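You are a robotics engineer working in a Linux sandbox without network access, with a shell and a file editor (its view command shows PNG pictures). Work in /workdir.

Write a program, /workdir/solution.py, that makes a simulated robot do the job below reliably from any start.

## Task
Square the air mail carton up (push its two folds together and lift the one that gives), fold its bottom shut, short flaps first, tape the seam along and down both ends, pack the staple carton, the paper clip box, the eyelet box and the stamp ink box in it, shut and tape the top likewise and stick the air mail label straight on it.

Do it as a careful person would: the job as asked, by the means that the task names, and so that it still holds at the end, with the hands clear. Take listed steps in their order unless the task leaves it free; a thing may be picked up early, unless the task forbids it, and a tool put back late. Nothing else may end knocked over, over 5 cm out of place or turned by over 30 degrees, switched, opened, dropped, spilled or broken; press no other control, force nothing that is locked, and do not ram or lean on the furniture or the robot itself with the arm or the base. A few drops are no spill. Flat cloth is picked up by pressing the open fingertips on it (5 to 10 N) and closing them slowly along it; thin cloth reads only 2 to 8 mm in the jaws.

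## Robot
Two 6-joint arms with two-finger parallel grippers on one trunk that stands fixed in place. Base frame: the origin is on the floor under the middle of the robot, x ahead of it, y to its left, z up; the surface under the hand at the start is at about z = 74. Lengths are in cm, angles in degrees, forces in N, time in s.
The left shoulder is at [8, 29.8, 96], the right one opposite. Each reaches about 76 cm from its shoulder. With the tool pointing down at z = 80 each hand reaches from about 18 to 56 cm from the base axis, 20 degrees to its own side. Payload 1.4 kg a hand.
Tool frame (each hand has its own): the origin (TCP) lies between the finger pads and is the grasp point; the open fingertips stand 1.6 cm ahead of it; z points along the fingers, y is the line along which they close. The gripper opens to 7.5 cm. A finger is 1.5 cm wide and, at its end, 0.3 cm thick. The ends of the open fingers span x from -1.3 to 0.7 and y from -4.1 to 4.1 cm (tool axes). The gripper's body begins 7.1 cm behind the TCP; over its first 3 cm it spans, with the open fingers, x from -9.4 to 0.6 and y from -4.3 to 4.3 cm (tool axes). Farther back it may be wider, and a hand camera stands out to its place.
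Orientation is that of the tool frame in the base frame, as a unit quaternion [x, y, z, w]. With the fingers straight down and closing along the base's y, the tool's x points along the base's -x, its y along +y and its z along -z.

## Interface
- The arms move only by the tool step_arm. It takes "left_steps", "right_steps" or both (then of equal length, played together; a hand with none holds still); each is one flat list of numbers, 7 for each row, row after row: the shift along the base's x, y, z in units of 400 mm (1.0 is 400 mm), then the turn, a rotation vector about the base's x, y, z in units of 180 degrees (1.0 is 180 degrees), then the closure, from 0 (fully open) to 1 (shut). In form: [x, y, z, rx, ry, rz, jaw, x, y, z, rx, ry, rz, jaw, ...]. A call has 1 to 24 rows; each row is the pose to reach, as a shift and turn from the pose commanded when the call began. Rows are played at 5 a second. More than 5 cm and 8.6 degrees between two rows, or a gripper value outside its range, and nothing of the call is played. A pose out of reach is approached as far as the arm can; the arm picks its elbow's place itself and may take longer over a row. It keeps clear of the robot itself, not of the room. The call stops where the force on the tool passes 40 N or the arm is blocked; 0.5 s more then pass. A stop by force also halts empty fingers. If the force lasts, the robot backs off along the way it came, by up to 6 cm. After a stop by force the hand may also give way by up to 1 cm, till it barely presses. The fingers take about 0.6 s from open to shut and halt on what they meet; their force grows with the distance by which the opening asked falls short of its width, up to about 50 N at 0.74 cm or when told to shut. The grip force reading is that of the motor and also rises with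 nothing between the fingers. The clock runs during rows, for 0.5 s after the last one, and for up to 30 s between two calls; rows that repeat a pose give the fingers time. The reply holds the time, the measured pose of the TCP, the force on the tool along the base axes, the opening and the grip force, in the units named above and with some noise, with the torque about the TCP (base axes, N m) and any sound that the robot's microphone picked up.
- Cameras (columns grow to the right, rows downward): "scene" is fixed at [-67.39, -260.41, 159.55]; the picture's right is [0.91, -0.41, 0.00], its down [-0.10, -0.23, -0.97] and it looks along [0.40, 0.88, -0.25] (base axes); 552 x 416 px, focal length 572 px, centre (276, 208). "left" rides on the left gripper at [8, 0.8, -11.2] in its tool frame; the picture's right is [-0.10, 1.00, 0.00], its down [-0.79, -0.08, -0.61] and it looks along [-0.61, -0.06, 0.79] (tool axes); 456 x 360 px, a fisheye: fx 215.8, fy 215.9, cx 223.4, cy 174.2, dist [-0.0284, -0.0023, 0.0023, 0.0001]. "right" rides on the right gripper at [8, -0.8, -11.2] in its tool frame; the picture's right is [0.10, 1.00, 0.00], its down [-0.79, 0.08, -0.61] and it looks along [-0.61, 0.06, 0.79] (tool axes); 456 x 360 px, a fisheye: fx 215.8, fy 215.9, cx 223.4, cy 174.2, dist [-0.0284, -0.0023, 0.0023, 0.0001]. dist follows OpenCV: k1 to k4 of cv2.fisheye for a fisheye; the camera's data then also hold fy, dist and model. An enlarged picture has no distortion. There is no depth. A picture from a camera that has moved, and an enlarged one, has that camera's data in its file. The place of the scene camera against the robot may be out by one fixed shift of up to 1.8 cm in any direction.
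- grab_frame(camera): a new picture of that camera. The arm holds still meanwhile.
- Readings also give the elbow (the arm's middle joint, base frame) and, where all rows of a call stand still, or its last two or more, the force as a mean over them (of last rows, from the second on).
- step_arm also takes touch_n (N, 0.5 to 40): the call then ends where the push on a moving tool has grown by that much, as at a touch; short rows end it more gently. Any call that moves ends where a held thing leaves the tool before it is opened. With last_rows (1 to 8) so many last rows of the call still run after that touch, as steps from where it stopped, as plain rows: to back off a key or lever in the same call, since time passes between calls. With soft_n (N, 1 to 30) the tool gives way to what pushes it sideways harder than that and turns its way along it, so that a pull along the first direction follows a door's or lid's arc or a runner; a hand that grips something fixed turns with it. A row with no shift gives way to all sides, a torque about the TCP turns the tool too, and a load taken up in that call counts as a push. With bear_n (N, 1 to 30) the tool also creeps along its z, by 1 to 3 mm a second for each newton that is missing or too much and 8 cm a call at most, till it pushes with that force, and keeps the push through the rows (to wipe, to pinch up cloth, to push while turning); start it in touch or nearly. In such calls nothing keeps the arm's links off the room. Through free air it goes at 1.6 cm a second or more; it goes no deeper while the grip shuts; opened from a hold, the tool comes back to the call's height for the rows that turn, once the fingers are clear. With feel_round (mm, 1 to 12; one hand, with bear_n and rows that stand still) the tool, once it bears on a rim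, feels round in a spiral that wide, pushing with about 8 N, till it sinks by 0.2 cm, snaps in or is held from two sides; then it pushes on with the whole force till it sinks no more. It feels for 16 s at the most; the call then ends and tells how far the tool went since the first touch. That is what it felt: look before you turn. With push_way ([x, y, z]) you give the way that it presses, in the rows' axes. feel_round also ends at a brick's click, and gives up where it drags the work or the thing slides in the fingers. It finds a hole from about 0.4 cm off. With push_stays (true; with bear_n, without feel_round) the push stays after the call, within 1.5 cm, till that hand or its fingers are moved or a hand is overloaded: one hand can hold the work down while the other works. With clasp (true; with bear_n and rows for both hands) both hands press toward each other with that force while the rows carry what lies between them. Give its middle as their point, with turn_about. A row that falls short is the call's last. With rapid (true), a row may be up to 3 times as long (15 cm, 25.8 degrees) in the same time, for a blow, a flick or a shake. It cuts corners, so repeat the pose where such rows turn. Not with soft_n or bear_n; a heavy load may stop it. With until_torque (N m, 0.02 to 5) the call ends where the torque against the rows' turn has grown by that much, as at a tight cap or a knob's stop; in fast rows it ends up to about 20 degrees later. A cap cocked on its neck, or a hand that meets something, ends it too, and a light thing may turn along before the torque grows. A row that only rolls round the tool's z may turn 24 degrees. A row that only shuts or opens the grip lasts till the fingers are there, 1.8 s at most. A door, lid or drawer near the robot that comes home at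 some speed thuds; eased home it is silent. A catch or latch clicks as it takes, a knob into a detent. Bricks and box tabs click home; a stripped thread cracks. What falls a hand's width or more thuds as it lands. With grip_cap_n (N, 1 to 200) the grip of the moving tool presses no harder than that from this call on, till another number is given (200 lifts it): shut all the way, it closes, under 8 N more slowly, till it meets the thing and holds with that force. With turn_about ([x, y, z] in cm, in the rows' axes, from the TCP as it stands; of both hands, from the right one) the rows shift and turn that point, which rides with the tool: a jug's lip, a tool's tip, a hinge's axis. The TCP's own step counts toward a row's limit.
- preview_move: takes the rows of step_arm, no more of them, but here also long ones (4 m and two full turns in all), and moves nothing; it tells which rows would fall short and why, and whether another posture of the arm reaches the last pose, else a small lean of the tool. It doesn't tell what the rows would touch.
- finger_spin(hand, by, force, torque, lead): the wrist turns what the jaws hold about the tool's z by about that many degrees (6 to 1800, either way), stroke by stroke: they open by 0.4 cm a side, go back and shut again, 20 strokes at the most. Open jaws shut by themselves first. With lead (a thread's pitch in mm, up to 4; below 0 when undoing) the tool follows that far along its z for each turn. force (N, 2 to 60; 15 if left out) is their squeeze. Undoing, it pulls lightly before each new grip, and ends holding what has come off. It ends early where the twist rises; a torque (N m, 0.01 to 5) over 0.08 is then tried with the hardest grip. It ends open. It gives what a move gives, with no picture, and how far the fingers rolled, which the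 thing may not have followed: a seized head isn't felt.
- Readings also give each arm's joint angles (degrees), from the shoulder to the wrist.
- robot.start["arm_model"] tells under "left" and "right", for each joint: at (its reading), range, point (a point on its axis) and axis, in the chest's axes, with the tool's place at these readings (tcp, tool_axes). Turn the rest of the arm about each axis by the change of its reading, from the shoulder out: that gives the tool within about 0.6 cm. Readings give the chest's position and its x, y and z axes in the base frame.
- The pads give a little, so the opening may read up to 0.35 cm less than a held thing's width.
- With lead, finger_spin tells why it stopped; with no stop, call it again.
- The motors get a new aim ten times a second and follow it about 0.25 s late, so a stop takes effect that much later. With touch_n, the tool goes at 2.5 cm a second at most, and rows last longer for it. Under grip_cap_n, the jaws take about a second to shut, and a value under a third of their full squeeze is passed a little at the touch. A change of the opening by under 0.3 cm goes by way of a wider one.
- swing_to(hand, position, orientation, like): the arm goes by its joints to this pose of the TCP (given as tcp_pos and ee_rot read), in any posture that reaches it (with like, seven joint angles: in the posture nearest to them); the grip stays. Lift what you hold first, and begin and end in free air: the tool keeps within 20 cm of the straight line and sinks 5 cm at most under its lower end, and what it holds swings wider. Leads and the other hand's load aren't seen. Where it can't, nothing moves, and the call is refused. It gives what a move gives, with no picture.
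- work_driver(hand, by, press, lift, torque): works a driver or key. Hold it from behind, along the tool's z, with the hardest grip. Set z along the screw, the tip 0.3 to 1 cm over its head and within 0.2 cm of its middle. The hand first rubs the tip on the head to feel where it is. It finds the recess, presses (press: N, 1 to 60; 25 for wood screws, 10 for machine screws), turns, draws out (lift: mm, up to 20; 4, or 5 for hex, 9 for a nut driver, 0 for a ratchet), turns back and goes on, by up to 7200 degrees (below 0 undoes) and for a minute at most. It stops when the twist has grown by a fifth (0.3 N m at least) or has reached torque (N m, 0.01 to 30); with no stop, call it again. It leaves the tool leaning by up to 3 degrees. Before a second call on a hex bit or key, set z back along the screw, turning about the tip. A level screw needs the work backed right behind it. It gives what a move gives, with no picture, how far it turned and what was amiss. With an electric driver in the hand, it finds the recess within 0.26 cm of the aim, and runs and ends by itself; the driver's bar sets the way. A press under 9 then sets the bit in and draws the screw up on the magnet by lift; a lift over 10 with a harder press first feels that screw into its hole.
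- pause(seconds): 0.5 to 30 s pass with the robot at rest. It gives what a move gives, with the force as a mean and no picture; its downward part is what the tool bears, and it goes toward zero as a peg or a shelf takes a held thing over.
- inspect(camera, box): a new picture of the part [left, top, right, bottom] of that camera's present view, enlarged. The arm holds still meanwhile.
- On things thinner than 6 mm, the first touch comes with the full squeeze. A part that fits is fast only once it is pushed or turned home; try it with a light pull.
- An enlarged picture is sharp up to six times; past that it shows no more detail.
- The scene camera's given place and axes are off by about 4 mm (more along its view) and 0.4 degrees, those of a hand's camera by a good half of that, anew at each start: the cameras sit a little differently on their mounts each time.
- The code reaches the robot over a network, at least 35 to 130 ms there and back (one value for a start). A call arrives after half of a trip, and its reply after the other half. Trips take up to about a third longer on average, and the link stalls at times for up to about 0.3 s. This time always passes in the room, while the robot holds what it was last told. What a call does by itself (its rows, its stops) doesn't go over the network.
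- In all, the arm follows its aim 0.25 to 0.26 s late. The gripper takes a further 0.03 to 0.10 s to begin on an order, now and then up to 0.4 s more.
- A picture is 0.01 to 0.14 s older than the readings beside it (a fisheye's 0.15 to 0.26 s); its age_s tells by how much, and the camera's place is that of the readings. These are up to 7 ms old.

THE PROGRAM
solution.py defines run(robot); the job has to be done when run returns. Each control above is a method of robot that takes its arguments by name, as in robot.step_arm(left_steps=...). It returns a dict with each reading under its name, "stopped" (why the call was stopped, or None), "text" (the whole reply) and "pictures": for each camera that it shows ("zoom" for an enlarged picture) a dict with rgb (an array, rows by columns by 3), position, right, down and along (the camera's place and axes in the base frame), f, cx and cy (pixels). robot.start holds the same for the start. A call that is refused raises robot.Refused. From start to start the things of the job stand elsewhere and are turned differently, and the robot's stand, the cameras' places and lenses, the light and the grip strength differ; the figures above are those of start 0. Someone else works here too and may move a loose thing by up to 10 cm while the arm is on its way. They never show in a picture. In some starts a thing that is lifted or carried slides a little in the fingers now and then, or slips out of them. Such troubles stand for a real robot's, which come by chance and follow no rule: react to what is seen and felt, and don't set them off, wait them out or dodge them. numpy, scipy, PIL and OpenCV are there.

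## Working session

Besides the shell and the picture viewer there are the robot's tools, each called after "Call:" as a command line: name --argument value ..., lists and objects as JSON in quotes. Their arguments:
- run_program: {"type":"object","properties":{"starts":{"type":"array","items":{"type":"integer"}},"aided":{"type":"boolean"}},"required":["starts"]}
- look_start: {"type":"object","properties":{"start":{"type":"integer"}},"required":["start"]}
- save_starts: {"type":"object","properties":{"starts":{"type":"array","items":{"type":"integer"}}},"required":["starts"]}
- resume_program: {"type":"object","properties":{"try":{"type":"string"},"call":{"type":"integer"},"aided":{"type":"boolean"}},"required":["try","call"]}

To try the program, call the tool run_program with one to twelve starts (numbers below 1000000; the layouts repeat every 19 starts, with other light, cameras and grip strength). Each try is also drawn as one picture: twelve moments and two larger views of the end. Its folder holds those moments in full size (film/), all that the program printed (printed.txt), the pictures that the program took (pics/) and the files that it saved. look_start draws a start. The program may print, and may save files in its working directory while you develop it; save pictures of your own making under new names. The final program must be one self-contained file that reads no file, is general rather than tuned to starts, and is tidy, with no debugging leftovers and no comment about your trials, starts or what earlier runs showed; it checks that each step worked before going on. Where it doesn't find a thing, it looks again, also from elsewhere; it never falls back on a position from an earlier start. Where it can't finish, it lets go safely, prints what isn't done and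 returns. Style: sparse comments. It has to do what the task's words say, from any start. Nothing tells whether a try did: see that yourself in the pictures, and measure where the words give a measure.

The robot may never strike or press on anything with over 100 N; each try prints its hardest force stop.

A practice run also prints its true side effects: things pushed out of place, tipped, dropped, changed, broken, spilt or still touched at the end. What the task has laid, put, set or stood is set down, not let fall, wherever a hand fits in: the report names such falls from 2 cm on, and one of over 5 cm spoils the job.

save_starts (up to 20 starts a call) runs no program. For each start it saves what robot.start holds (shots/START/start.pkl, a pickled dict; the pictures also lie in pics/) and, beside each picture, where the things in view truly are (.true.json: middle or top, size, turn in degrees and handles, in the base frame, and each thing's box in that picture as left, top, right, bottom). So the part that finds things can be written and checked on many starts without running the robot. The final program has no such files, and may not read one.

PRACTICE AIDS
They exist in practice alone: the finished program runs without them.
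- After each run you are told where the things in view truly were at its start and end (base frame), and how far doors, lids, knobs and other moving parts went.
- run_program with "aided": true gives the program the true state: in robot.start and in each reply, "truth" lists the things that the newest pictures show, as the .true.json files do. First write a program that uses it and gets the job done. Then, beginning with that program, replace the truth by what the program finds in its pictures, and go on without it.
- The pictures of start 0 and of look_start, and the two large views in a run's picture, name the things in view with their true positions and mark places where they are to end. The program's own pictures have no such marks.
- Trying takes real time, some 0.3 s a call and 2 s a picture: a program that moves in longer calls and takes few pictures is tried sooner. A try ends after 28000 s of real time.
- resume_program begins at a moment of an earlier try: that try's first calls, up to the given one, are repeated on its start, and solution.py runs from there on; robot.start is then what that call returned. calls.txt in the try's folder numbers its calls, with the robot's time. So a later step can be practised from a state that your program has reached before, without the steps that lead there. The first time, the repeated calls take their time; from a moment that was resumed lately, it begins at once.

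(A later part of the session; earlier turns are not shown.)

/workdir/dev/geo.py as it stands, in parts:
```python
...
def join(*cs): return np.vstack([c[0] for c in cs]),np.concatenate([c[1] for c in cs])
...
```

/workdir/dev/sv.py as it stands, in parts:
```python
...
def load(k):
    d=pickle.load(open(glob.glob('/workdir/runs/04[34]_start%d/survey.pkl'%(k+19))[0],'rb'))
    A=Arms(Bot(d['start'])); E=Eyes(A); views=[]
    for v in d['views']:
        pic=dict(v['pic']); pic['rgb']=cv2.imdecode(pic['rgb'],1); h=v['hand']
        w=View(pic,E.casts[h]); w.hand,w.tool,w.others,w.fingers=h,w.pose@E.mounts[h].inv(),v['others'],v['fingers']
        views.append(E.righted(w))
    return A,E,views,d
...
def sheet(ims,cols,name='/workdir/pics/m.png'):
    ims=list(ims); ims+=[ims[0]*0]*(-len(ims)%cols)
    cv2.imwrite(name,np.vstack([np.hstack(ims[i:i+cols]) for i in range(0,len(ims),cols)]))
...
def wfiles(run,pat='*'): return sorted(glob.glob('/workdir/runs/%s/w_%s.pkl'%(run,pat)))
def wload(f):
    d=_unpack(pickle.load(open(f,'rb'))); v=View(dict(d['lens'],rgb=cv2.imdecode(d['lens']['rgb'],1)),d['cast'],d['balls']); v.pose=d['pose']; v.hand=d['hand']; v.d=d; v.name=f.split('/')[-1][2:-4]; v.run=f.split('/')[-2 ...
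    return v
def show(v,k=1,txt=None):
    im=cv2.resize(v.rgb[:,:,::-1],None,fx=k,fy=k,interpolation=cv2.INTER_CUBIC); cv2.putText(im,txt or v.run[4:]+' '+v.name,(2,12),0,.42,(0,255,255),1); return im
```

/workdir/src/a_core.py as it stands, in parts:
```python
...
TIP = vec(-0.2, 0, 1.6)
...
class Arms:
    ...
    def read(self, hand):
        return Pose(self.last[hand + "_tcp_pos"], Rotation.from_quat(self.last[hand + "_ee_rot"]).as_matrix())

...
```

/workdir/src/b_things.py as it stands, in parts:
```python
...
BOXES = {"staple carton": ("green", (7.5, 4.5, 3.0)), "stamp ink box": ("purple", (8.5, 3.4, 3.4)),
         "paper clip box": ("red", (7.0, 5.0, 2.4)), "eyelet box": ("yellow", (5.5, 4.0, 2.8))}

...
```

```bash
cd /workdir; cat > /tmp/t.py <<'EOF'
exec(open('/workdir/dev/sv.py').read())
for r in sorted(glob.glob('/workdir/runs/04[68]_start*')):
    out=[]
    for k in (4,5,6,7,8):
        try: T=pickle.load(open(r+'/cp_%d.pkl'%k,'rb'))[2]
        except: continue
        out.append(' '.join('%4.1f'%T.get(w+' top flap',{}).get('now',99) for w in ('front','back','left','right')))
    print(r[-11:],' | '.join(out))
EOF
python3 /tmp/t.py; for s in 62 74; do sed -n '/==== 8/,/==== 9/p' runs/048_start$s/log.txt | grep -E "fold_short:1[36]|fold_long:[12]|FLAPS|STOP" | cut -c1-230 | head -14; done; grep -h "fold_short:13" runs/048*/log.txt | sed 's/w0.0//g' | cut -c1-190
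```

```text
046_start38  0.1  1.2  0.0 -0.0 |  1.7  1.3  0.0 -0.0 |  0.7  0.9  0.0 -0.0 | -0.7  1.3  1.5  1.4 | -0.6  1.3  0.6 -1.4
046_start39  0.2  1.2  0.0  0.0 |  1.9  1.2  0.0  0.0 | -0.0  2.0  0.0  0.0 | -0.7  1.3  1.4  0.5 | -0.7  1.3  0.5 -1.4
046_start42  0.0  0.3  0.0 -0.0 |  1.9  1.2  0.0 -0.0 |  0.3  1.4  0.0 -0.0 | -0.4  1.3  1.4  0.6 | -0.4  1.3 -0.3 -1.5
046_start44  0.1  1.4  0.0 -0.0 |  2.0  1.0  0.0 -0.0 |  0.5  0.6  0.0 -0.0 | -0.1  1.3  1.5  1.5
046_start47  0.1  0.5  0.0  0.0 |  0.6  1.0  0.0  0.0 | -0.1  1.2  0.0  0.0
046_start54  0.1  0.9  0.0 -0.0 |  1.4  3.2  0.0 -0.0 | -0.4  3.9  0.0 -0.0 | -0.4  2.6  1.5  1.5 | -0.4  2.6  0.3  0.8
048_start59  0.1  0.7  0.0 -0.0 |  1.9  1.5  0.0 -0.0 |  0.0  1.4  0.0 -0.0 |  0.0  1.3  1.4  1.5 |  0.0  1.3  0.3 -1.5
048_start60  1.3  0.2  0.0 -0.0 |  1.9  1.1  0.0 -0.0
048_start62  0.0  0.4  0.3  0.0 |  1.9  1.7  0.3  0.0 |  0.6  0.9  0.2  0.0 | -0.7  1.8  1.4  1.4 | -0.7  1.8 -0.3 -1.5
048_start64  0.8  0.7  0.0 -0.0 |  1.5  3.4  0.0 -0.0 | -0.1  4.3  0.0 -0.0 | -0.5  2.7  1.5  0.6 | -0.5  2.7 -0.7 -1.4
048_start65  0.1  0.7  0.0 -0.0 |  1.9  1.1  0.0 -0.0 |  0.1  0.9  0.0 -0.0 | -0.1  1.3  1.4  1.2 | -0.1  1.3 -0.1 -1.4
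048_start67  0.1  1.1  0.0 -0.0 |  1.8  0.9  0.0 -0.0 |  0.4  0.5  0.0 -0.0 | -0.0  1.3  1.5  0.8 | -0.0  1.3  0.6 -1.5
048_start68  0.2  1.0  0.0  0.0 |  1.9  1.1  0.0  0.0 |  0.2  1.0  0.0  0.0 | -0.2  1.3  1.4  1.2 | -0.6  1.3 -0.7 -1.3
048_start69  0.0  0.4  0.0 -0.0 | -0.6  5.1  0.0 -0.0 | -3.0  5.0  0.0 -0.0 | -2.8  4.0  1.4  0.6 | -2.8  4.0 -0.7 -1.4
048_start70  0.6  0.6  0.0 -0.0 |  2.0  1.1  0.0 -0.0 |  0.7  0.3  0.0 -0.0 | -1.0  0.8  1.4  0.6 | -1.1  0.8  0.9 -1.4
048_start71  0.0  0.8  0.3 -0.0 |  0.6  4.1  0.3 -0.0 | -0.3  4.1  0.3 -0.0 | -0.5  2.8  1.2  0.9 | -0.5  2.8  0.2 -1.5
048_start72  0.1  0.5  0.0 -0.0 |  2.0  1.1  0.0 -0.0 |  1.1  0.4  0.0 -0.0 |  0.4  1.3  1.1  1.4 |  0.4  1.2 -0.2 -1.5
048_start74  1.0  1.1  0.0 -0.0 |  1.2  3.9  0.0 -0.0 | -0.6  4.8  0.0 -0.0 | -1.1  3.2  1.0  1.5 | -1.1  3.2 -0.0 -1.4
[318] fold_short:13 | l (42.6 8.8 80.2) e(0.4 -0.4 0.3) F(0 -3 3) w0.0 | r (43.5 -3.5 81.4) e(1.6 1.9 1.5) r(4 -4 1) F(1 6 7) w0.0  fb=90 lb=90 lt=144 lw=87 rb=90 rt=120
[320] fold_short:16 | l (42.2 8.3 96.3) e(0.0 0.1 -0.2) F(0 -1 1) w0.0 | r (42.0 -4.5 96.3) e(0.1 -0.0 -0.2) F(3 1 1) w0.0  lb=90 lt=87 lw=87 rb=90 rt=72
FLAPS (1, 3) (93 93)
[324] ~fold_long:16 | l (29.7 0.4 94.4) e(-0.1 -0.0 -0.1) F(1 0 1) w0.0 | r (50.7 4.9 96.7) e(0.1 0.2 0.4) F(-3 -1 -1) w0.0  bb=90 fb=90 lt=87 lw=87 rt=72
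[327] fold_long:19 | l (29.3 0.1 87.9) e(0.0 -0.0 -0.1) F(1 0 1) w0.0 | r (50.6 4.9 91.2) e(0.5 0.3 1.3) F(1 -0 2) w0.0  bb=90 fb=90 lt=87 lw=87 rt=72
[328] fold_long:19 | l (34.2 -1.1 91.0) e(-2.3 -0.9 6.1) r(-8 8 -2) F(-11 5 28) w0.0 | r (47.1 2.7 90.4) e(4.3 -1.9 6.9) r(2 -14 -8) F(-6 -9 29) w0.0  fb=90 lb=90 lt=87 lw=88 rt=72
[330] fold_long:23 | l (33.9 -0.0 92.4) e(-0.1 -0.0 -0.2) F(-1 -0 -2) w0.0 | r (45.3 4.7 93.7) e(0.1 0.0 -0.3) F(-1 -1 -1) w0.0  bb=90 lb=90 lt=87 lw=88 rt=72
FLAPS (0, 2) (2 52)
[352] ~fold_long:16 | l (30.8 0.7 94.4) e(0.0 0.1 -0.2) F(-0 0 1) w0.0 | r (50.1 4.4 96.4) e(-0.3 -0.2 -0.1) F(-3 -1 -0) w0.0  bb=90 fb=90 lt=87 lw=88 rt=72
[355] fold_long:19 | l (30.5 0.5 88.0) e(-0.0 0.2 -0.2) F(-0 0 2) w0.0 | r (50.4 4.9 91.5) e(0.2 0.3 1.5) F(2 1 2) w0.0  bb=90 fb=90 ft=4 lt=87 lw=88 rt=72
   [356] STOP stopped in row 18 (right hand): the force on the tool passed its limit at 42 N (the readings are from after the stop); the commanded pose is now the m
[356] fold_long:19 | l (35.3 -1.1 92.0) e(0.0 0.0 0.0) F(1 -1 3) w0.0 | r (48.3 2.1 91.8) e(0.0 0.0 0.0) F(1 -2 3) w0.0  fb=90 lb=90 lt=87 lw=88 rt=72
[357] fold_long:23 | l (34.6 0.3 91.5) e(-0.0 0.1 -1.1) r(1 -3 1) F(-0 -0 -1) w0.0 | r (44.7 5.3 92.4) e(-1.0 0.6 -1.6) r(0 5 2) F(0 1 -0) w0.0  bb=90 lb=90 lt=87 lw=88 rt=72
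FLAPS (0, 2) (2 53)
[326] fold_short:13 | l (43.2 14.7 84.7) e(0.5 5.2 4.9) r(8 -1 6) F(-8 15 30) w0.0 | r (45.2 -10.8 87.1) e(2.7 -5.2 7.3) r(-9 -7 -7) F(-7 -16 36) w0.0  lb=90 lw=87 rb=90
[328] fold_short:16 | l (42.8 10.0 95.2) e(0.2 1.6 -1.3) r(4 1 2) F(2 -1 0) w0.0 | r (42.4 -6.1 94.8) e(0.0 -1.7 -1.6) r(-4 2 -2) F(2 0 -0) w0.0  lb=90 lw=87 rb=90
FLAPS (1, 3) (1 2)
   [348] STOP stopped in row 13 (right hand): the force on the tool passed its limit at 41 N (the readings are from after the stop); the commanded pose is now the m
[348] fold_short:13 | l (43.2 14.4 85.6) e(0.0 0.0 0.0) F(3 2 0) w0.0 | r (42.7 -9.1 87.4) e(0.0 0.0 0.0) F(2 -1 1) w0.0  lb=90 lw=87 rb=90
[349] fold_short:16 | l (43.1 9.5 96.1) e(0.4 0.6 -0.4) F(2 -1 2) w0.0 | r (42.0 -4.8 94.8) e(-0.2 -1.0 -1.7) F(1 1 -1) w0.0  lb=90 lw=87 rb=90
FLAPS (1, 3) (1 1)
[367] fold_short:13 | l (42.8 9.2 80.5) e(0.0 -0.5 0.6) F(0 -2 2) w0.0 | r (41.8 -4.6 79.8) e(-0.2 0.3 -0.1) F(-0 2 2) w0.0  bb=90 fb=90 lb=90 lt=139 lw=87 rb=90 rt=147
[369] fold_short:16 | l (42.6 8.0 96.8) e(-0.1 -0.7 0.2) F(2 1 0) w0.0 | r (42.0 -3.1 96.3) e(-0.1 0.7 -0.3) F(1 1 -0) w0.0  lb=90 lt=85 lw=87 rb=90 rt=91
FLAPS (1, 3) (93 93)
[373] ~fold_long:16 | l (29.7 0.7 95.0) e(-0.1 -0.7 0.4) F(0 0 2) w0.0 | r (50.4 5.9 96.4) e(-0.2 0.5 -0.1) F(-1 -1 1) w0.0  bb=90 fb=90 lt=85 lw=87 rt=91
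[376] fold_long:19 | l (29.4 0.3 88.4) e(-0.2 -0.7 0.4) F(-1 2 1) w0.0 | r (50.7 6.3 91.6) e(0.5 1.0 1.6) r(3 -3 0) F(-0 -1 2) w0.0  bb=90 fb=90 lt=85 lw=87 rt=91
[377] fold_long:19 | l (37.1 0.1 88.4) e(0.2 -0.6 3.7) r(-2 -4 0) F(-13 9 22) w0.0 | r (47.0 4.6 90.9) e(4.0 -0.8 7.4) r(5 -16 -6) F(-1 -6 26) w0.0  bb=90 bt=45 ft=47 lt=88 lw=88 rb=90 rt=91
[379] fold_long:23 | l (34.1 0.2 92.8) e(-0.2 -0.7 0.2) F(1 1 -1) w0.0 | r (45.3 6.0 93.8) e(-0.1 0.6 -0.2) F(0 0 -0) w0.0  bb=90 bt=24 ft=26 lb=90 lt=86 lw=88 rt=91
[122] fold_short:13 | l (42.1 9.5 86.7) e(-0.0 0.2 0.1) F(1 -3 2)  | r (42.0 -5.8 86.4) e(0.0 -0.4 -0.2) F(2 3 2)   lb=148 lw=90 rb=154
[409] fold_short:13 | l (42.0 8.4 80.1) e(0.4 -0.2 0.3) F(1 -4 3)  | r (41.7 -6.2 80.1) e(0.0 -0.2 0.2) F(0 3 2)   bb=90 fb=90 lb=90 lt=144 lw=87 rb=90 rt=147
[135] fold_short:13 | l (42.2 9.3 86.8) e(0.1 0.1 0.2) F(0 -3 2)  | r (42.0 -5.7 86.9) e(0.3 -0.2 0.2) F(2 2 3)   lb=150 lw=89 rb=147
[119] fold_short:13 | l (41.7 9.7 86.6) e(-0.1 0.4 -0.1) F(2 -3 2)  | r (42.1 -5.7 86.6) e(0.2 -0.4 -0.1) F(1 4 1)   lb=151 lw=89 rb=153
[318] fold_short:13 | l (42.6 8.8 80.2) e(0.4 -0.4 0.3) F(0 -3 3)  | r (43.5 -3.5 81.4) e(1.6 1.9 1.5) r(4 -4 1) F(1 6 7)   fb=90 lb=90 lt=144 lw=87 rb=90 rt=120
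[121] fold_short:13 | l (42.2 9.4 86.9) e(0.1 0.1 0.2) F(1 -3 2)  | r (42.1 -5.6 87.1) e(0.2 -0.2 0.4) F(1 3 2)   lb=148 lw=90 rb=148
[317] fold_short:13 | l (42.2 8.3 80.1) e(0.3 -0.2 0.3) F(-0 -2 3)  | r (42.2 -6.4 80.0) e(0.2 -0.2 0.2) F(0 3 2)   bb=90 fb=90 lb=90 lt=144 lw=87 rb=90 rt=149
[97] fold_short:13 | l (42.0 9.4 86.9) e(-0.0 0.2 0.2) F(0 -3 2)  | r (41.6 -5.8 86.3) e(-0.2 -0.3 -0.3) F(1 3 0)   lb=149 lw=90 rb=152
[294] fold_short:13 | l (42.2 8.3 80.1) e(0.4 -0.4 0.3) F(1 -2 3)  | r (41.5 -6.2 79.8) e(-0.2 -0.2 0.0) F(-1 3 2)   bb=90 fb=90 lb=90 lt=144 lw=87 rb=90 rt=147
[125] fold_short:13 | l (43.2 9.5 86.6) e(0.1 0.2 -0.0) F(1 -2 2)  | r (43.0 -5.6 86.5) e(-0.0 -0.2 -0.2) F(2 3 1)   lb=151 lw=89 rb=149
[318] fold_short:13 | l (43.9 8.8 80.2) e(0.4 -0.2 0.4) F(-0 -3 3)  | r (42.8 -5.9 79.9) e(-0.1 -0.2 0.0) F(1 4 2)   bb=90 fb=90 lb=90 lt=144 lw=87 rb=90 rt=147
[125] fold_short:13 | l (42.4 9.5 86.8) e(0.0 0.2 0.1) F(0 -2 2)  | r (41.9 -5.7 86.4) e(-0.1 -0.3 -0.3) F(2 3 1)   lb=150 lw=90 rb=152
[320] fold_short:13 | l (42.6 9.2 79.7) e(-0.1 0.1 -0.1) F(-2 -2 2)  | r (42.1 -5.9 79.8) e(0.0 -0.4 -0.1) F(-0 2 2)   bb=90 fb=90 lb=90 lt=151 lw=87 rb=90 rt=151
[125] fold_short:13 | l (42.4 9.4 86.9) e(0.1 0.1 0.2) F(0 -3 1)  | r (42.1 -5.8 86.8) e(0.2 -0.3 0.1) F(1 4 1)   lb=148 lw=90 rb=150
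[312] fold_short:13 | l (41.8 13.9 84.8) e(0.3 5.1 5.0) r(8 -1 6) F(-10 16 33)  | r (46.0 -11.6 87.3) e(3.9 -5.4 7.5) r(-9 -11 -7) F(-6 -14 35)   fb=90 lb=90 lw=87 rb=90
[334] fold_short:13 | l (42.9 14.3 85.4) e(0.0 0.0 0.0) F(1 1 -0)  | r (42.8 -9.4 87.7) e(0.0 0.0 0.0) F(1 -2 2)   fb=90 lb=90 lw=87 rb=90
[353] fold_short:13 | l (47.8 15.3 87.4) e(5.0 5.3 7.6) r(8 -13 7) F(-6 14 31)  | r (41.2 -9.6 84.7) e(-0.6 -4.7 4.9) r(-6 2 -5) F(-9 -16 30)   bb=90 lb=90 lw=87 rb=90
[380] fold_short:13 | l (47.9 15.5 87.2) e(4.9 5.4 7.4) r(8 -13 7) F(-6 15 30)  | r (41.5 -9.6 84.6) e(-0.5 -4.7 4.9) r(-6 1 -6) F(-8 -16 29)   bb=90 lb=90 lw=87 rb=90
[111] fold_short:13 | l (42.2 9.4 86.8) e(0.2 0.2 0.1) F(1 -3 2)  | r (41.7 -5.7 86.7) e(0.0 -0.2 0.0) F(1 3 1)   lb=150 lw=91 rb=150
[305] fold_short:13 | l (42.2 7.6 80.1) e(0.6 -0.4 0.3) F(-0 -4 2)  | r (41.9 -6.8 79.8) e(-0.1 -0.2 -0.0) F(0 2 1)   bb=90 fb=90 lb=90 lt=142 lw=87 rb=90 rt=148
[121] fold_short:13 | l (42.5 9.5 86.9) e(0.2 0.2 0.2) F(2 -3 2)  | r (42.2 -5.7 86.8) e(0.1 -0.3 0.2) F(1 3 1)   lb=150 lw=89 rb=149
[334] fold_short:13 | l (42.4 9.0 80.3) e(0.1 -0.1 0.5) F(-0 -4 4)  | r (42.2 -5.7 80.0) e(0.3 -0.2 0.1) F(1 3 1)   bb=90 fb=90 lb=90 lt=144 lw=87 rb=90 rt=148
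[125] fold_short:13 | l (42.2 9.5 86.5) e(0.0 0.2 -0.2) F(1 -2 2)  | r (41.8 -5.7 86.8) e(0.2 -0.3 0.1) F(2 4 1)   lb=151 lw=90 rb=150
[322] fold_short:13 | l (42.1 8.4 80.2) e(0.3 -0.2 0.4) F(0 -3 3)  | r (41.7 -6.1 79.7) e(-0.0 -0.1 -0.1) F(-1 2 1)   bb=90 fb=90 lb=90 lt=144 lw=87 rb=90 rt=148
[141] fold_short:13 | l (42.4 9.6 86.9) e(0.2 0.2 0.2) F(-0 -1 2)  | r (41.9 -5.4 86.7) e(0.1 -0.2 0.1) F(1 3 2)   lb=149 lw=89 rb=151
[326] fold_short:13 | l (43.2 14.7 84.7) e(0.5 5.2 4.9) r(8 -1 6) F(-8 15 30)  | r (45.2 -10.8 87.1) e(2.7 -5.2 7.3) r(-9 -7 -7) F(-7 -16 36)   lb=90 lw=87 rb=90
[348] fold_short:13 | l (43.2 14.4 85.6) e(0.0 0.0 0.0) F(3 2 0)  | r (42.7 -9.1 87.4) e(0.0 0.0 0.0) F(2 -1 1)   lb=90 lw=87 rb=90
[367] fold_short:13 | l (42.8 9.2 80.5) e(0.0 -0.5 0.6) F(0 -2 2)  | r (41.8 -4.6 79.8) e(-0.2 0.3 -0.1) F(-0 2 2)   bb=90 fb=90 lb=90 lt=139 lw=87 rb=90 rt=147
```

```bash
cd /workdir; grep -h INSIDE runs/048*/log.txt | sed 's/INSIDE //; s/ box//; s/ carton//' | awk '{printf "%s%s", $0, (/stamp/ ? "\n" : " | ")}' | sed "s/True//g; s/'//g; s/paper clip/clip/g; s/([-0-9.]*, [-0-9.]*)//g" | cut -c1-260; cat > /tmp/t.py <<'EOF'
exec(open('/workdir/dev/sv.py').read())
ims=[]
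for s in (62,59,64,74):
    fs=wfiles('048_start%d'%s,'*put_in_l')
    for f in fs[1::2][-4:] if s==62 else fs[-1:]: ims.append(show(wload(f)))
    if s==62: ims.append(show(wload(wfiles('048_start62','*check_flaps_l')[4])))
sheet(ims,4)
EOF
python3 /tmp/t.py
```

```text
staple  ((1.9 -2.9 1.6), 88.0, 4)  | clip  ((-6.1 1.5 1.4), -93.0, 0)  | eyelet  ((-5.9 -3.6 1.6), 90.0, 0)  | stamp ink  ((2.1 1.5 1.8), -88.0, 4) 
staple  ((1.9 -2.9 1.6), -93.0, 4)  | clip  ((-6.2 1.6 1.4), -92.0, 0)  | eyelet  ((-4.5 -4.2 3.0), -91.0, 90)  | stamp ink  ((2.6 1.8 1.9), 90.0, 4) 
staple  ((2.3 -2.7 1.6), -92.0, 4)  | clip  ((-5.7 1.8 1.4), 89.0, 0)  | eyelet  ((-5.3 -3.3 1.6), 94.0, 0)  | stamp ink  ((2.7 1.8 1.8), -90.0, 4) 
staple  ((1.7 -2.6 1.6), 88.0, 4)  | clip  ((-6.4 1.7 1.4), -91.0, 0)  | eyelet  ((-6.2 -3.4 1.6), -89.0, 0)  | stamp ink  ((1.9 1.8 1.8), 90.0, 4) 
staple  ((2.2 -2.9 1.6), -92.0, 4)  | clip  ((-6.2 1.5 1.4), -92.0, 0)  | eyelet  ((-6.0 -3.7 1.6), -88.0, 0)  | stamp ink  ((2.3 1.7 1.8), -92.0, 4) 
staple  ((2.1 -2.8 1.6), 87.0, 4)  | clip  ((-6.2 1.6 1.4), 88.0, 0)  | eyelet  ((-6.0 -3.5 1.6), -86.0, 0)  | stamp ink  ((2.1 1.8 1.8), 95.0, 4) 
staple  ((1.8 -2.9 1.6), 86.0, 4)  | clip  ((-6.3 1.7 1.4), -93.0, 0)  | eyelet  ((-6.5 -4.8 1.6), -87.0, 0)  | stamp ink  ((2.3 1.6 1.9), 92.0, 2) 
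staple  ((2.3 -3.0 1.6), 87.0, 4)  | clip  ((-5.7 1.9 1.4), -92.0, 0)  | eyelet  ((-6.1 -3.6 1.6), 92.0, 0)  | stamp ink  ((2.7 1.5 3.1), 92.0, 17) 
staple False ((33.5 12.1 1.0), 174.0, 0)  | staple False ((33.5 12.1 1.0), 174.0, 0)  | staple  ((1.7 -2.4 1.6), 88.0, 4)  | clip  ((-6.6 2.3 1.4), -91.0, 0)  | eyelet  ((-6.2 -3.0 1.6), 93.0, 0)  | stamp ink  ((2.2 2.1 1.8), 90.0, 4) 
staple  ((2.2 -2.9 1.6), -92.0, 4)  | clip  ((-6.2 1.7 1.4), 87.0, 0)  | eyelet  ((-5.8 -3.7 1.6), -89.0, 0)  | stamp ink  ((2.3 1.6 1.8), 90.0, 4) 
staple  ((2.1 -2.6 1.6), 87.0, 4)  | clip  ((-6.0 1.8 1.4), 89.0, 0)  | eyelet  ((-5.7 -3.4 1.6), 90.0, 0)  | stamp ink  ((2.3 2.0 1.8), -90.0, 4) 
```

View /workdir/pics/m.png

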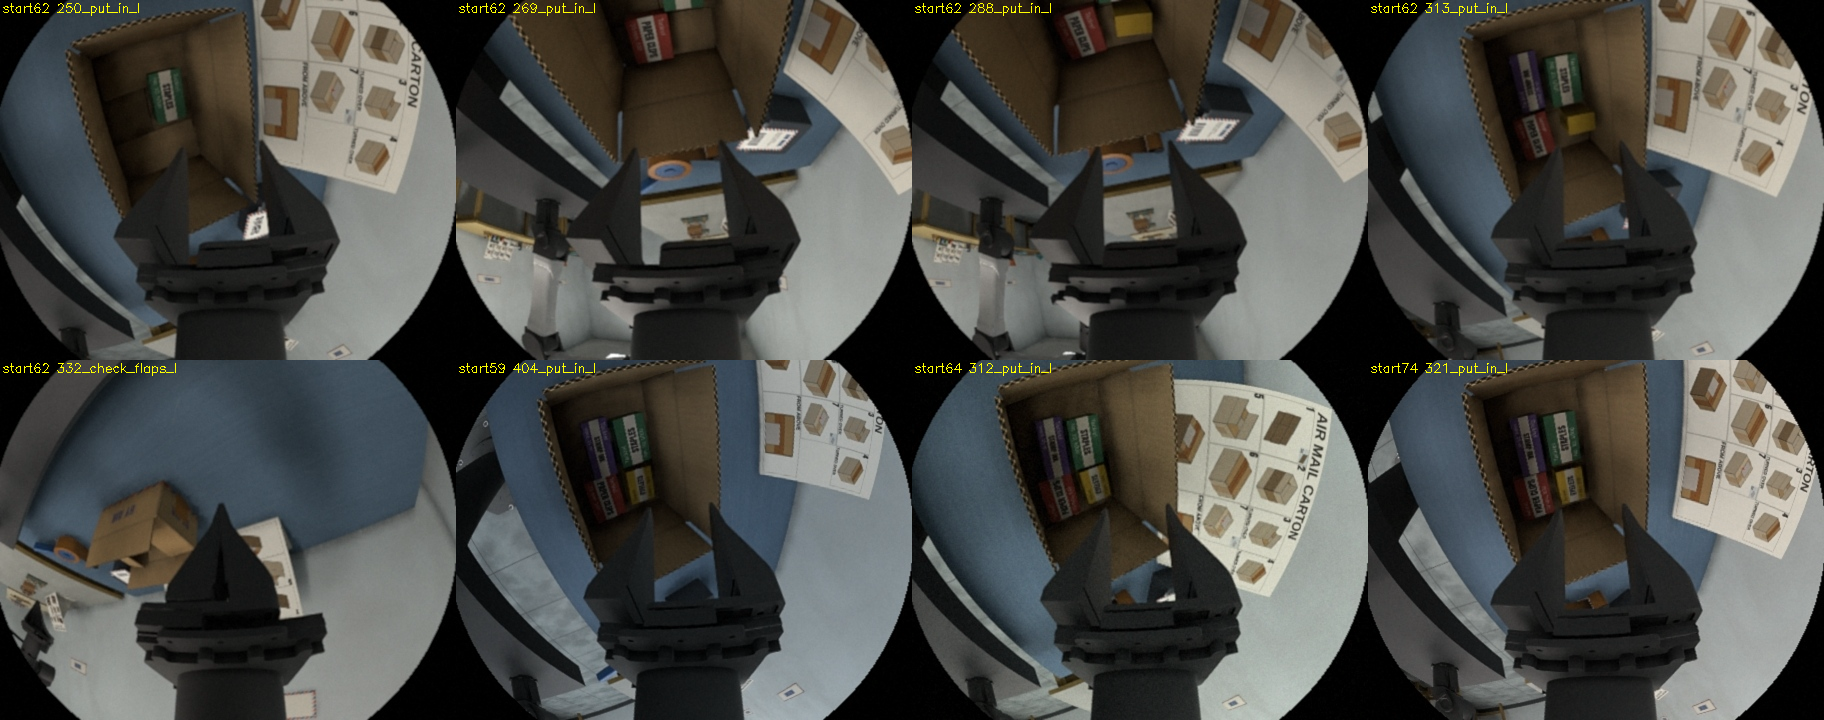

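```bash
cd /workdir; sed -n '/INSIDE paper/,/INSIDE eyelet/p' runs/048_start62/log.txt | cut -c1-170; sed -n '/INSIDE eyelet/,/INSIDE stamp/p' runs/048_start70/log.txt | tail -8 | cut -c1-170; cat > /tmp/t.py <<'EOF'
exec(open('/workdir/dev/sv.py').read())
ims=[]
for s,k in ((62,(4,)),(64,(4,)),(70,(6,)),(64,(6,)),(62,(0,2)),(64,(0,2))):
    fs=wfiles('048_start%d'%s,'*put_in_l')
    for i in k: 
        v=wload(fs[i]); ims.append(show(v)[:260,60:400])
        print(v.name,[(t['name'],t['centre'],t.get('tilt'),t['yaw']) for t in v.d['truth'].values() if t['name'] in BOXES and t['centre'][2]>85], v.d['hands']['left']@TIP)
sheet([cv2.resize(i,None,fx=1.2,fy=1.2) for i in ims],4)
EOF
python3 /tmp/t.py
```

```text
INSIDE paper clip box True ('(-6.2 1.6 1.4)', -92.0, 0) (-6.0, 1.9)
[270] ~pack_box:3 | r (29.4 -31.8 99.3) e(-0.2 -0.1 -0.2) F(1 0 -0) w0.0  bb=90 fb=90 rb=90
[272] ~take_box:5 | l (51.3 54.0 82.0) e(-0.1 -0.2 -0.0) F(-2 -1 -1) w6.8  lw=87 rb=90
[273] SEE eyelet box (51.1 54.3 74.0) hd 41  0.57/26 ERR(0.7 1.6 -1.3)(-0.0 0.0 6.8)
[274] take_up:4 | l (51.4 54.5 77.7) e(0.1 -0.0 0.1) F(-1 0 0) w6.8  lw=87 rb=90
[275] take_up:4 | l (51.4 54.5 75.2) e(0.0 0.0 0.1) F(-0 0 1) w6.8  lw=87 rb=90
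[276] take_up:5 | l (51.2 54.5 74.9) e(-0.1 0.0 -0.2) F(-1 -0 1) w4.0  lw=87 rb=90
[278] take_up:9 | l (51.4 54.6 82.0) e(0.0 0.1 -0.1) F(-0 -0 -2) w4.0  lw=87 rb=90
[280] ~put_in:15 | l (43.5 -4.1 96.1) e(0.2 -0.1 0.4) F(-3 2 -2) w4.0  fb=90 lw=87 rb=90
[282] SEE carton (41.9 2.2 79.3) hd 88  0.91/165 shape(88 82 94 83 93 -2 3 0 -6) ERR(-0.3 0.1 0.0)(0.0 0.0 -0.2)(0 -8 4 -7 3 -1 4 -1 -5)
[283] put_in:19 | l (44.5 -4.4 81.7) e(0.0 -0.2 0.5) F(1 0 0) w4.0  bb=90 fb=90 lb=90 rb=90
[284] put_in:20 | l (45.5 -4.3 76.8) e(0.3 -0.1 0.6) F(0 2 0) w4.0  bb=90 fb=90 lb=90 rb=90
[285] let_go:3 | l (45.5 -4.3 76.7) e(0.4 -0.1 0.5) F(1 2 2) w4.0  bb=90 fb=90 lb=90 rb=90
[286] let_go:4 | l (45.7 -4.3 76.8) e(0.5 -0.1 0.6) F(0 0 1) w4.7  bb=90 fb=90 lb=90 rb=90
[287] put_in:24 | l (43.1 -4.2 95.6) e(-0.0 -0.1 -0.2) F(-1 1 -1) w4.7  bb=90 fb=90 rb=90
INSIDE eyelet box True ('(-4.5 -4.2 3.0)', -91.0, 90) (-5.7, -3.7)
[292] ~put_in:15 | l (41.5 1.2 96.4) e(0.0 -0.1 0.4) F(-1 2 -2) w3.3  bb=90 fb=90 lw=87
[294] SEE carton (42.0 1.0 79.3) hd 93  0.89/189 shape(87 77 93 85 93 -0 -1 -0 1) ERR(0.0 -0.0 0.0)(-0.1 0.0 0.5)(-0 -13 3 -5 3 1 -2 -1 2)
[295] put_in:19 | l (40.6 0.1 81.8) e(0.1 -0.1 0.4) F(1 -1 0) w3.3  bb=90 fb=90 lb=90 rb=90
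[296] put_in:20 | l (40.2 0.2 78.3) e(0.1 0.0 2.0) F(-2 2 7) w3.3  bb=90 fb=90 lb=90 lw=87 rb=90
[297] let_go:3 | l (40.3 0.2 78.3) e(0.2 0.0 2.0) F(-3 3 7) w3.3  bb=90 fb=90 lb=90 lw=87 rb=90
[298] let_go:4 | l (40.4 0.0 77.8) e(0.3 -0.2 1.5) F(-1 0 6) w4.1  bb=90 fb=90 lb=90 lw=87 rb=90
[299] put_in:24 | l (42.2 0.1 95.7) e(0.1 -0.2 -0.4) F(1 -2 1) w4.1  bb=90 fb=90 lw=87
INSIDE stamp ink box True ('(2.7 1.5 3.1)', 92.0, 17) (2.5, 2.0)
281_put_in_l [('eyelet box', [43.8, -2.5, 97.9], 90, -8.0)] [43.49 -4.06 96.13]
286_put_in_l [('eyelet box', [43.3, -3.8, 96.4], 7, 87.0)] [43.06 -4.24 96.18]
293_put_in_l [('stamp ink box', [41.5, 3.9, 96.3], 23, 91.0)] [41.5   1.18 96.36]
305_put_in_l [('stamp ink box', [41.8, 3.9, 96.2], 23, -90.0)] [41.73  1.   96.19]
243_put_in_l [('staple carton', [44.3, 3.8, 96.0], 28, -93.0)] [44.07  2.26 95.87]
262_put_in_l [('paper clip box', [41.9, -4.5, 95.7], 4, -93.0)] [41.54 -3.93 95.47]
248_put_in_l [('staple carton', [43.7, 4.3, 96.3], 28, -93.0)] [43.74  2.37 95.89]
267_put_in_l [('paper clip box', [41.8, -4.0, 96.0], 5, 87.0)] [41.58 -4.07 95.56]
```

View /workdir/pics/m.png

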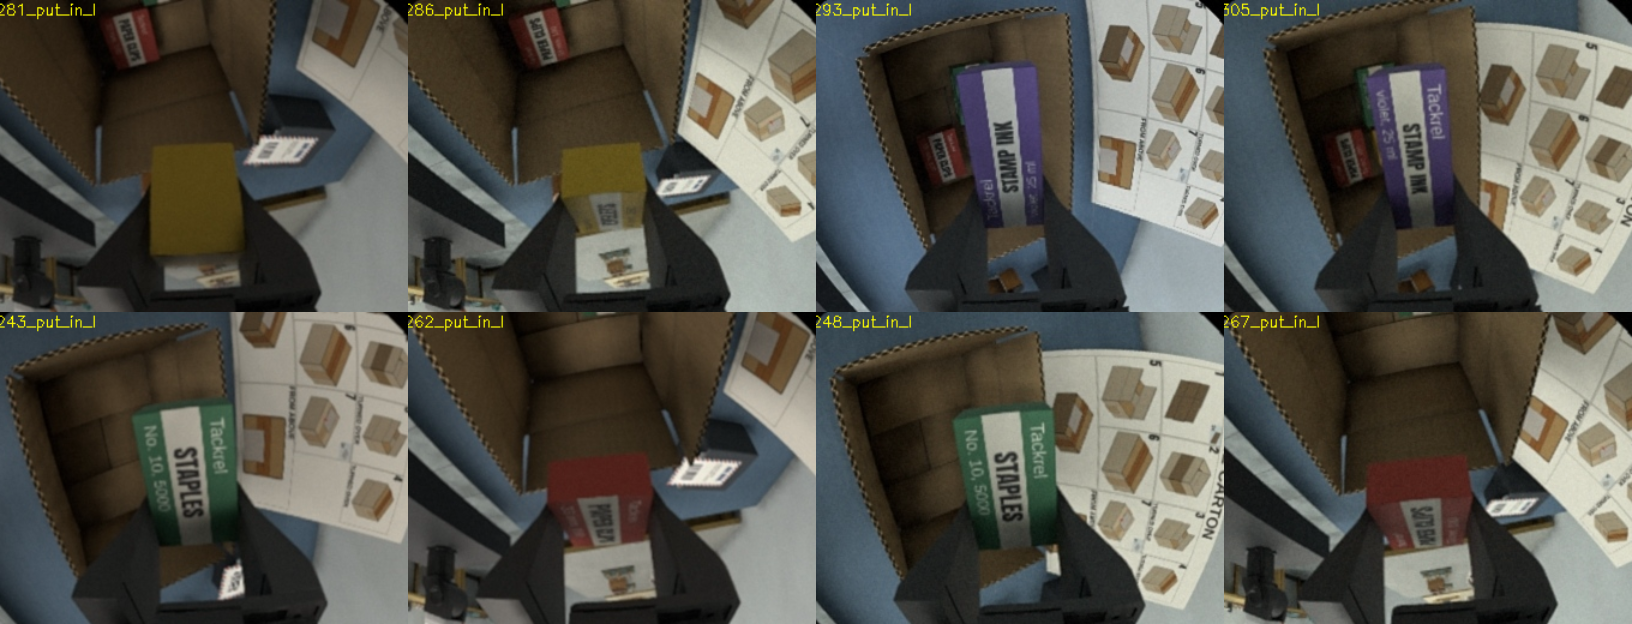

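```bash
cd /workdir; grep -n -B1 -A14 "SEE eyelet" runs/048_start62/log.txt | sed -n '12,45p' | cut -c1-150; grep -h "SEE .* \(box\|carton\) (" runs/048*/log.txt | grep -v "SEE carton" | grep -E "0\.[0-9]+/" | sed 's/.*SEE //' | awk '{for(i=1;i<=NF;i++) if($i ~ /^0\.[0-9]+\/[0-9]+$/){print $1, $i; break}}' | sort | awk '{a[$1]=a[$1]" "substr($2,2,3)} END{for(k in a) print k,a[k]}'
```

```text
28-[35] ~set_down:4 | r (29.4 -47.8 85.5) e(0.0 0.3 -0.1) F(-2 2 -4) w2.2  
29-[36] set_down:7 | r (29.4 -48.0 76.6) e(0.1 0.0 0.0) F(-0 0 -3) w2.2  
30-[37] set_down:8 | r (29.5 -48.2 74.6) e(0.1 -0.1 0.0) F(-1 0 -4) w2.2  
31-[38] let_go:3 | r (29.4 -48.2 74.6) e(0.0 -0.2 -0.0) F(1 -1 2) w2.2  
32-[39] let_go:4 | r (29.3 -48.2 74.5) e(-0.0 -0.1 -0.1) F(0 0 1) w5.5  
--
49-[57] ~take_box:5 | l (46.9 23.4 81.8) e(-0.1 -0.4 -0.3) F(2 0 1) w6.8  
50:[58] SEE eyelet box (47.0 23.8 74.0) hd 83  0.89/39 ERR(-0.2 0.2 -0.0)(-0.0 -0.0 0.0)
51-[59] take_up:4 | l (46.9 23.5 77.7) e(-0.1 -0.4 0.1) F(0 -0 1) w6.8  
52-[60] take_up:4 | l (47.0 23.5 75.1) e(0.0 -0.3 0.0) F(0 0 1) w6.8  
53-[61] take_up:5 | l (46.9 23.5 75.0) e(-0.1 -0.3 -0.1) F(-0 -0 1) w3.9  
54-[63] take_up:9 | l (46.9 23.5 82.1) e(-0.1 -0.3 0.0) F(0 0 -1) w3.9  
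55-[64] ~set_down:4 | l (46.9 50.9 82.5) e(-0.1 -0.1 0.4) F(-3 -2 -1) w3.9  
56-[65] set_down:7 | l (47.1 51.0 78.4) e(0.1 0.0 1.3) F(4 2 6) w3.9  
57-[66] set_down:8 | l (47.1 51.1 78.2) e(0.1 0.1 3.1) F(3 0 12) w3.9  
58-[67] let_go:3 | l (47.1 51.1 78.2) e(0.1 0.1 3.1) F(0 -1 11) w3.9  
59-[68] let_go:4 | l (47.1 51.0 78.5) e(0.1 -0.1 3.4) F(2 1 0) w6.8  
60-[69] set_down:11 | l (46.8 50.9 81.9) e(-0.1 -0.1 -0.2) F(-4 -1 -1) w6.8  
61:[70] SEE eyelet box (51.2 54.0 74.0) hd 37  0.12/5 0.55/22 0.71/27 0.26/9 ERR(0.8 1.3 -1.3)(0.0 0.0 2.7)
62-CHECKPOINT 2 call 70 t=104 cpu=8
63-==== 2 square the carton up
64-[71] ~slide_flat:21 | l (37.1 15.1 80.6) e(-0.1 0.0 -0.1) F(2 -0 0) w0.0 | r (44.4 -4.5 80.7) e(-0.3 0.0 0.0) F(-1 -2 0) w0.0  
65-[73] SEE carton (35.0 9.0 81.4) hd 148  0.96/215 shape(2 0 0 0 0 0 0 0 0) ERR(-0.2 0.1 -0.0)(0.1 0.1 -0.2)(0 0 0 0 0 0 0 0 0)
66-[74] slide_flat:24 | l (37.0 15.1 75.3) e(-0.1 0.0 0.6) F(-1 2 12) w0.0 | r (44.5 -4.5 75.5) e(-0.1 0.0 0.8) F(-1 -2 9) w0.0  
67-[75] slide_flat:25 | l (47.0 13.3 75.6) e(1.1 -0.0 0.8) r(-1 -3 0) F(-3 1 6) w0.0 | r (39.1 -6.1 75.5) e(0.8 0.2 0.8) F(4 -1 8) w0.0  
68-[76] slide_flat:27 | l (45.8 13.4 81.6) e(0.0 0.1 -0.1) F(-0 -0 -1) w0.0 | r (38.5 -6.5 81.5) e(0.3 -0.1 -0.2) F(-0 -1 -2) w0.0  
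69-[78] SEE carton (41.0 9.6 81.4) hd 107  0.96/253 shape(2 0 0 0 0 0 0 0 0) ERR(-0.1 0.1 -0.0)(0.0 0.1 -0.0)(0 0 0 -0 0 0 -0 0 0)
70-[79] ~slide_flat:21 | l (41.3 13.2 80.5) e(-0.2 -0.1 -0.2) F(2 -1 -0) w0.0 | r (44.5 -7.5 80.7) e(-0.0 -0.1 -0.0) F(-2 -0 0) w0.0  
71-[81] SEE carton (41.0 9.5 81.4) hd 107  0.97/234 shape(2 0 0 0 0 0 0 0 0) ERR(-0.1 0.0 -0.0)(0.0 0.1 -0.2)(0 0 0 -0 0 0 -0 0 0)
72-[82] slide_flat:24 | l (41.4 13.3 75.3) e(-0.1 0.0 0.6) F(-0 2 10) w0.0 | r (44.5 -7.7 75.5) e(-0.1 -0.1 0.8) F(0 -0 9) w0.0  
73-[83] slide_flat:25 | l (45.2 13.8 75.5) e(1.6 -0.1 0.7) r(-1 -3 0) F(-3 1 5) w0.0 | r (41.5 -6.9 75.6) e(1.0 -0.0 0.8) F(3 -0 8) w0.0  
74-[84] slide_flat:27 | l (43.6 14.0 81.6) e(0.1 0.1 -0.1) F(-0 0 -1) w0.0 | r (40.8 -7.1 81.4) e(0.3 -0.2 -0.3) F(-0 -0 -1) w0.0  
75-[86] SEE carton (43.1 9.9 81.4) hd 90  0.98/288 shape(2 0 0 0 0 0 0 0 0) ERR(-0.3 0.0 -0.0)(0.1 0.1 0.1)(0 -0 0 -0 0 0 -0 0 0)
--
eyelet  .12 .57 .77 .80 .80 .84 .86 .86 .86 .87 .87 .87 .87 .87 .87 .89 .89 .89 .89 .89 .89 .89 .89 .89 .89 .89 .89 .89 .90
paper  .48 .79 .79 .81 .83 .85 .87 .87 .88 .88 .89 .89 .89 .89 .89 .89 .89 .89 .89 .89 .89 .89 .89
staple  .57 .58 .69 .74 .74 .76 .78 .78 .78 .79 .80 .80 .80 .80 .81 .82 .83 .83 .83 .85 .90 .90 .91 .91 .91 .91 .91
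stamp  .00 .59 .74 .79 .79 .80 .80 .80 .81 .82 .82 .83 .83 .84 .85 .85 .86 .86 .87 .89 .89 .89 .90 .91 .91 .91 .91 .91 .92
```

```bash
cd /workdir; for s in 59 62 64 65 67 68 69 70 71 72 74; do echo "== $s"; sed -n '/SEAT/,/lay_tape:5/p' runs/048_start$s/log.txt | grep -E "GUN|heard|SEAT" | sed 's/^ *//; s/\[[0-9]*\] heard://; s/, /,/g; s/side.*blade/b/; s/SEAT.*/\n/; s/tilt //; s/GUN //' | awk 'BEGIN{ORS=" "} /^$/{print "\n"; k=0; next} /^\(/{k++; if(k>3 && $0 !~ /^\([3-6]\./) print $0 " |"; else if(k==3) print "|"; next} {print}' | sed 's/rip/r/g' | cut -c1-420; echo; done | grep -v "^ *$"
```

```text
== 59
 | (12.2 -2.6 -1.1) 51 b (11.7 -2.4 1.3) | (12.2 -3.0 -1.9) 50 b (11.7 -2.7 0.6) | (12.1 -3.0 -3.1) 51 b (11.6 -2.7 -0.6) | (12.2 -3.0 -4.6) 50 b (11.7 -2.7 -2.1) | (12.3 -3.1 -6.0) 50 b (11.7 -2.8 -3.5) | (12.5 -3.6 -6.1) 40 b (11.5 -3.3 -3.8) | (12.8 -4.2 -5.4) 34 b (11.6 -3.9 -3.2) | (12.7 -3.9 -5.3) 33 b (11.4 -3.5 -3.1) | (12.6 -3.8 -5.0) 31 b (11.3 -3.5 -2.8) | (12.8 -3.5 -4.7) 29 b (11.4 -3.2 -2.6) | 
  r,r  r  r,r  r,r,r,r |  r (12.1 -0.3 -1.9) 50 b (11.5 -0.3 0.6) |  r (12.0 -0.6 -2.5) 50 b (11.4 -0.6 -0.1) | (12.0 -0.6 -4.0) 49 b (11.5 -0.5 -1.5) |  r (11.9 -0.5 -5.3) 50 b (11.4 -0.5 -2.8) | (11.9 -0.5 -6.7) 50 b (11.4 -0.5 -4.2) | (12.0 -1.1 -6.5) 40 b (11.0 -1.0 -4.2) | (12.4 -1.7 -6.0) 35 b (11.2 -1.5 -3.8) | (12.3 -1.5 -5.7) 34 b (11.1 -1.3 -3.5) |  snap (12.5 -1.2 -5.6) 31 b (11.2 -1.1 -3.4) | 
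  r,r  r  r,r  r,r,r |  r (12.2 0.3 -1.8) 49 b (11.6 0.1 0.6) |  r (12.1 -0.0 -2.6) 49 b (11.5 -0.1 -0.1) | (12.1 -0.1 -3.9) 49 b (11.6 -0.2 -1.5) |  r (12.0 -0.1 -5.2) 49 b (11.4 -0.2 -2.8) |  snap,r (12.0 -0.1 -6.6) 49 b (11.4 -0.2 -4.2) |  r,snap (12.4 -0.6 -6.5) 39 b (11.4 -0.7 -4.2) | 
== 62
  r,r  r  r,r  r,r,r |  r,r (12.1 -0.5 -6.9) 56 b (11.8 -0.5 -4.4) | (12.2 -1.2 -6.6) 39 b (11.3 -1.1 -4.2) | (12.3 -1.9 -5.9) 34 b (11.1 -1.6 -3.7) | (12.4 -1.5 -5.8) 33 b (11.2 -1.3 -3.6) |  snap (12.7 -1.1 -5.7) 31 b (11.4 -1.0 -3.5) | 
== 64
  r  r,r  r,r,r |  r,r (12.0 -0.4 -6.5) 55 b (11.7 -0.4 -3.9) | (12.2 -1.1 -6.4) 39 b (11.2 -1.0 -4.0) | (12.3 -1.6 -5.7) 35 b (11.1 -1.5 -3.5) |  snap (12.5 -1.4 -5.6) 33 b (11.3 -1.3 -3.4) | 
  r,r  r  r,r  r,r,r |  r,r,snap,r (12.0 -0.6 -6.7) 55 b (11.7 -0.6 -4.2) |  snap (12.2 -1.2 -6.4) 39 b (11.2 -1.2 -4.1) | 
== 65
  r,r  r  r,r  r,r,r |  r,r (12.0 -0.6 -5.4) 54 b (11.6 -0.5 -2.9) |  snap (12.1 -0.8 -5.8) 40 b (11.2 -0.7 -3.5) | 
  r,r  r  r,r  r,r,r |  r,r,snap,r (12.1 0.2 -5.6) 52 b (11.7 0.1 -3.1) |  snap (12.3 0.0 -6.2) 39 b (11.3 -0.1 -3.9) | 
== 67
  r,r  r  r,r  r,r,r |  r,r (11.9 -0.9 -5.3) 54 b (11.5 -0.9 -2.7) |  snap (12.2 -1.1 -6.0) 39 b (11.3 -1.0 -3.6) | 
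  r,r  r,r,r  r,r,r |  r,r (12.0 -0.1 -5.3) 52 b (11.6 -0.2 -2.8) |  snap,r,snap (12.5 -0.4 -6.1) 37 b (11.4 -0.5 -3.8) | 
== 68
  r,r  r,r,r  r,r,r |  r  r,r (11.9 -0.6 -5.4) 53 b (11.5 -0.6 -2.9) |  snap (12.2 -0.7 -5.8) 39 b (11.2 -0.7 -3.5) | 
  r,r  r,r,r  r,r,r |  r,r (11.9 -0.0 -5.3) 53 b (11.5 -0.1 -2.8) |  snap,r,snap (12.2 -0.1 -5.9) 39 b (11.2 -0.2 -3.6) | 
== 69
  r,r  r  r,r  r,r,r,r |  r,r (12.0 -0.2 -5.2) 54 b (11.7 -0.2 -2.6) |  snap (12.3 -0.8 -5.9) 39 b (11.3 -0.7 -3.6) | 
== 70
  r,r  r  r,r  r,r,r |  r,r (12.0 -0.1 -4.6) 52 b (11.6 -0.1 -2.1) |  snap (12.4 -0.3 -5.1) 38 b (11.3 -0.2 -2.7) | 
  r,r  r  r,r  r,r,r |  r,r (12.1 -0.4 -4.6) 51 b (11.6 -0.4 -2.1) |  snap,r,snap,r,snap (12.3 -0.4 -5.3) 38 b (11.3 -0.4 -3.0) | 
== 71
  r,r  r  r,r  r,r,r,r |  r,r (11.9 -0.3 -4.3) 53 b (11.5 -0.4 -1.8) |  snap (12.3 -0.6 -5.0) 39 b (11.3 -0.5 -2.7) | 
  r,r  r  r,r  r,r,r |  r,r (12.1 -0.6 -4.5) 52 b (11.7 -0.6 -2.0) |  snap (12.4 -0.7 -5.1) 38 b (11.3 -0.8 -2.8) | 
== 72
  r,r  r,r,r  r,r,r |  r,r (12.0 -0.4 -4.3) 53 b (11.6 -0.4 -1.8) |  snap (12.2 -0.7 -4.7) 39 b (11.3 -0.6 -2.3) | 
  r,r  r,r,r  r,r,r |  r,r (12.1 -0.2 -4.3) 52 b (11.6 -0.2 -1.8) |  snap (12.4 -0.2 -5.2) 38 b (11.3 -0.3 -2.9) | 
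== 74
  r,r  r  r,r  r,r,r,r |  r,r (12.1 -0.3 -4.3) 52 b (11.7 -0.2 -1.8) |  snap (12.3 -0.7 -4.9) 39 b (11.3 -0.6 -2.5) | 
  r  snap,r  r,r,r |  r,r (12.1 -1.1 -4.2) 53 b (11.7 -1.1 -1.7) |  r,snap (12.2 -1.3 -4.9) 40 b (11.2 -1.2 -2.6) | 
  r,r  r  r,r  r,r,r |  r (12.0 -0.9 -4.1) 55 b (11.7 -0.9 -1.6) |  r,snap (12.0 -1.2 -4.9) 42 b (11.1 -1.2 -2.5) | 
```

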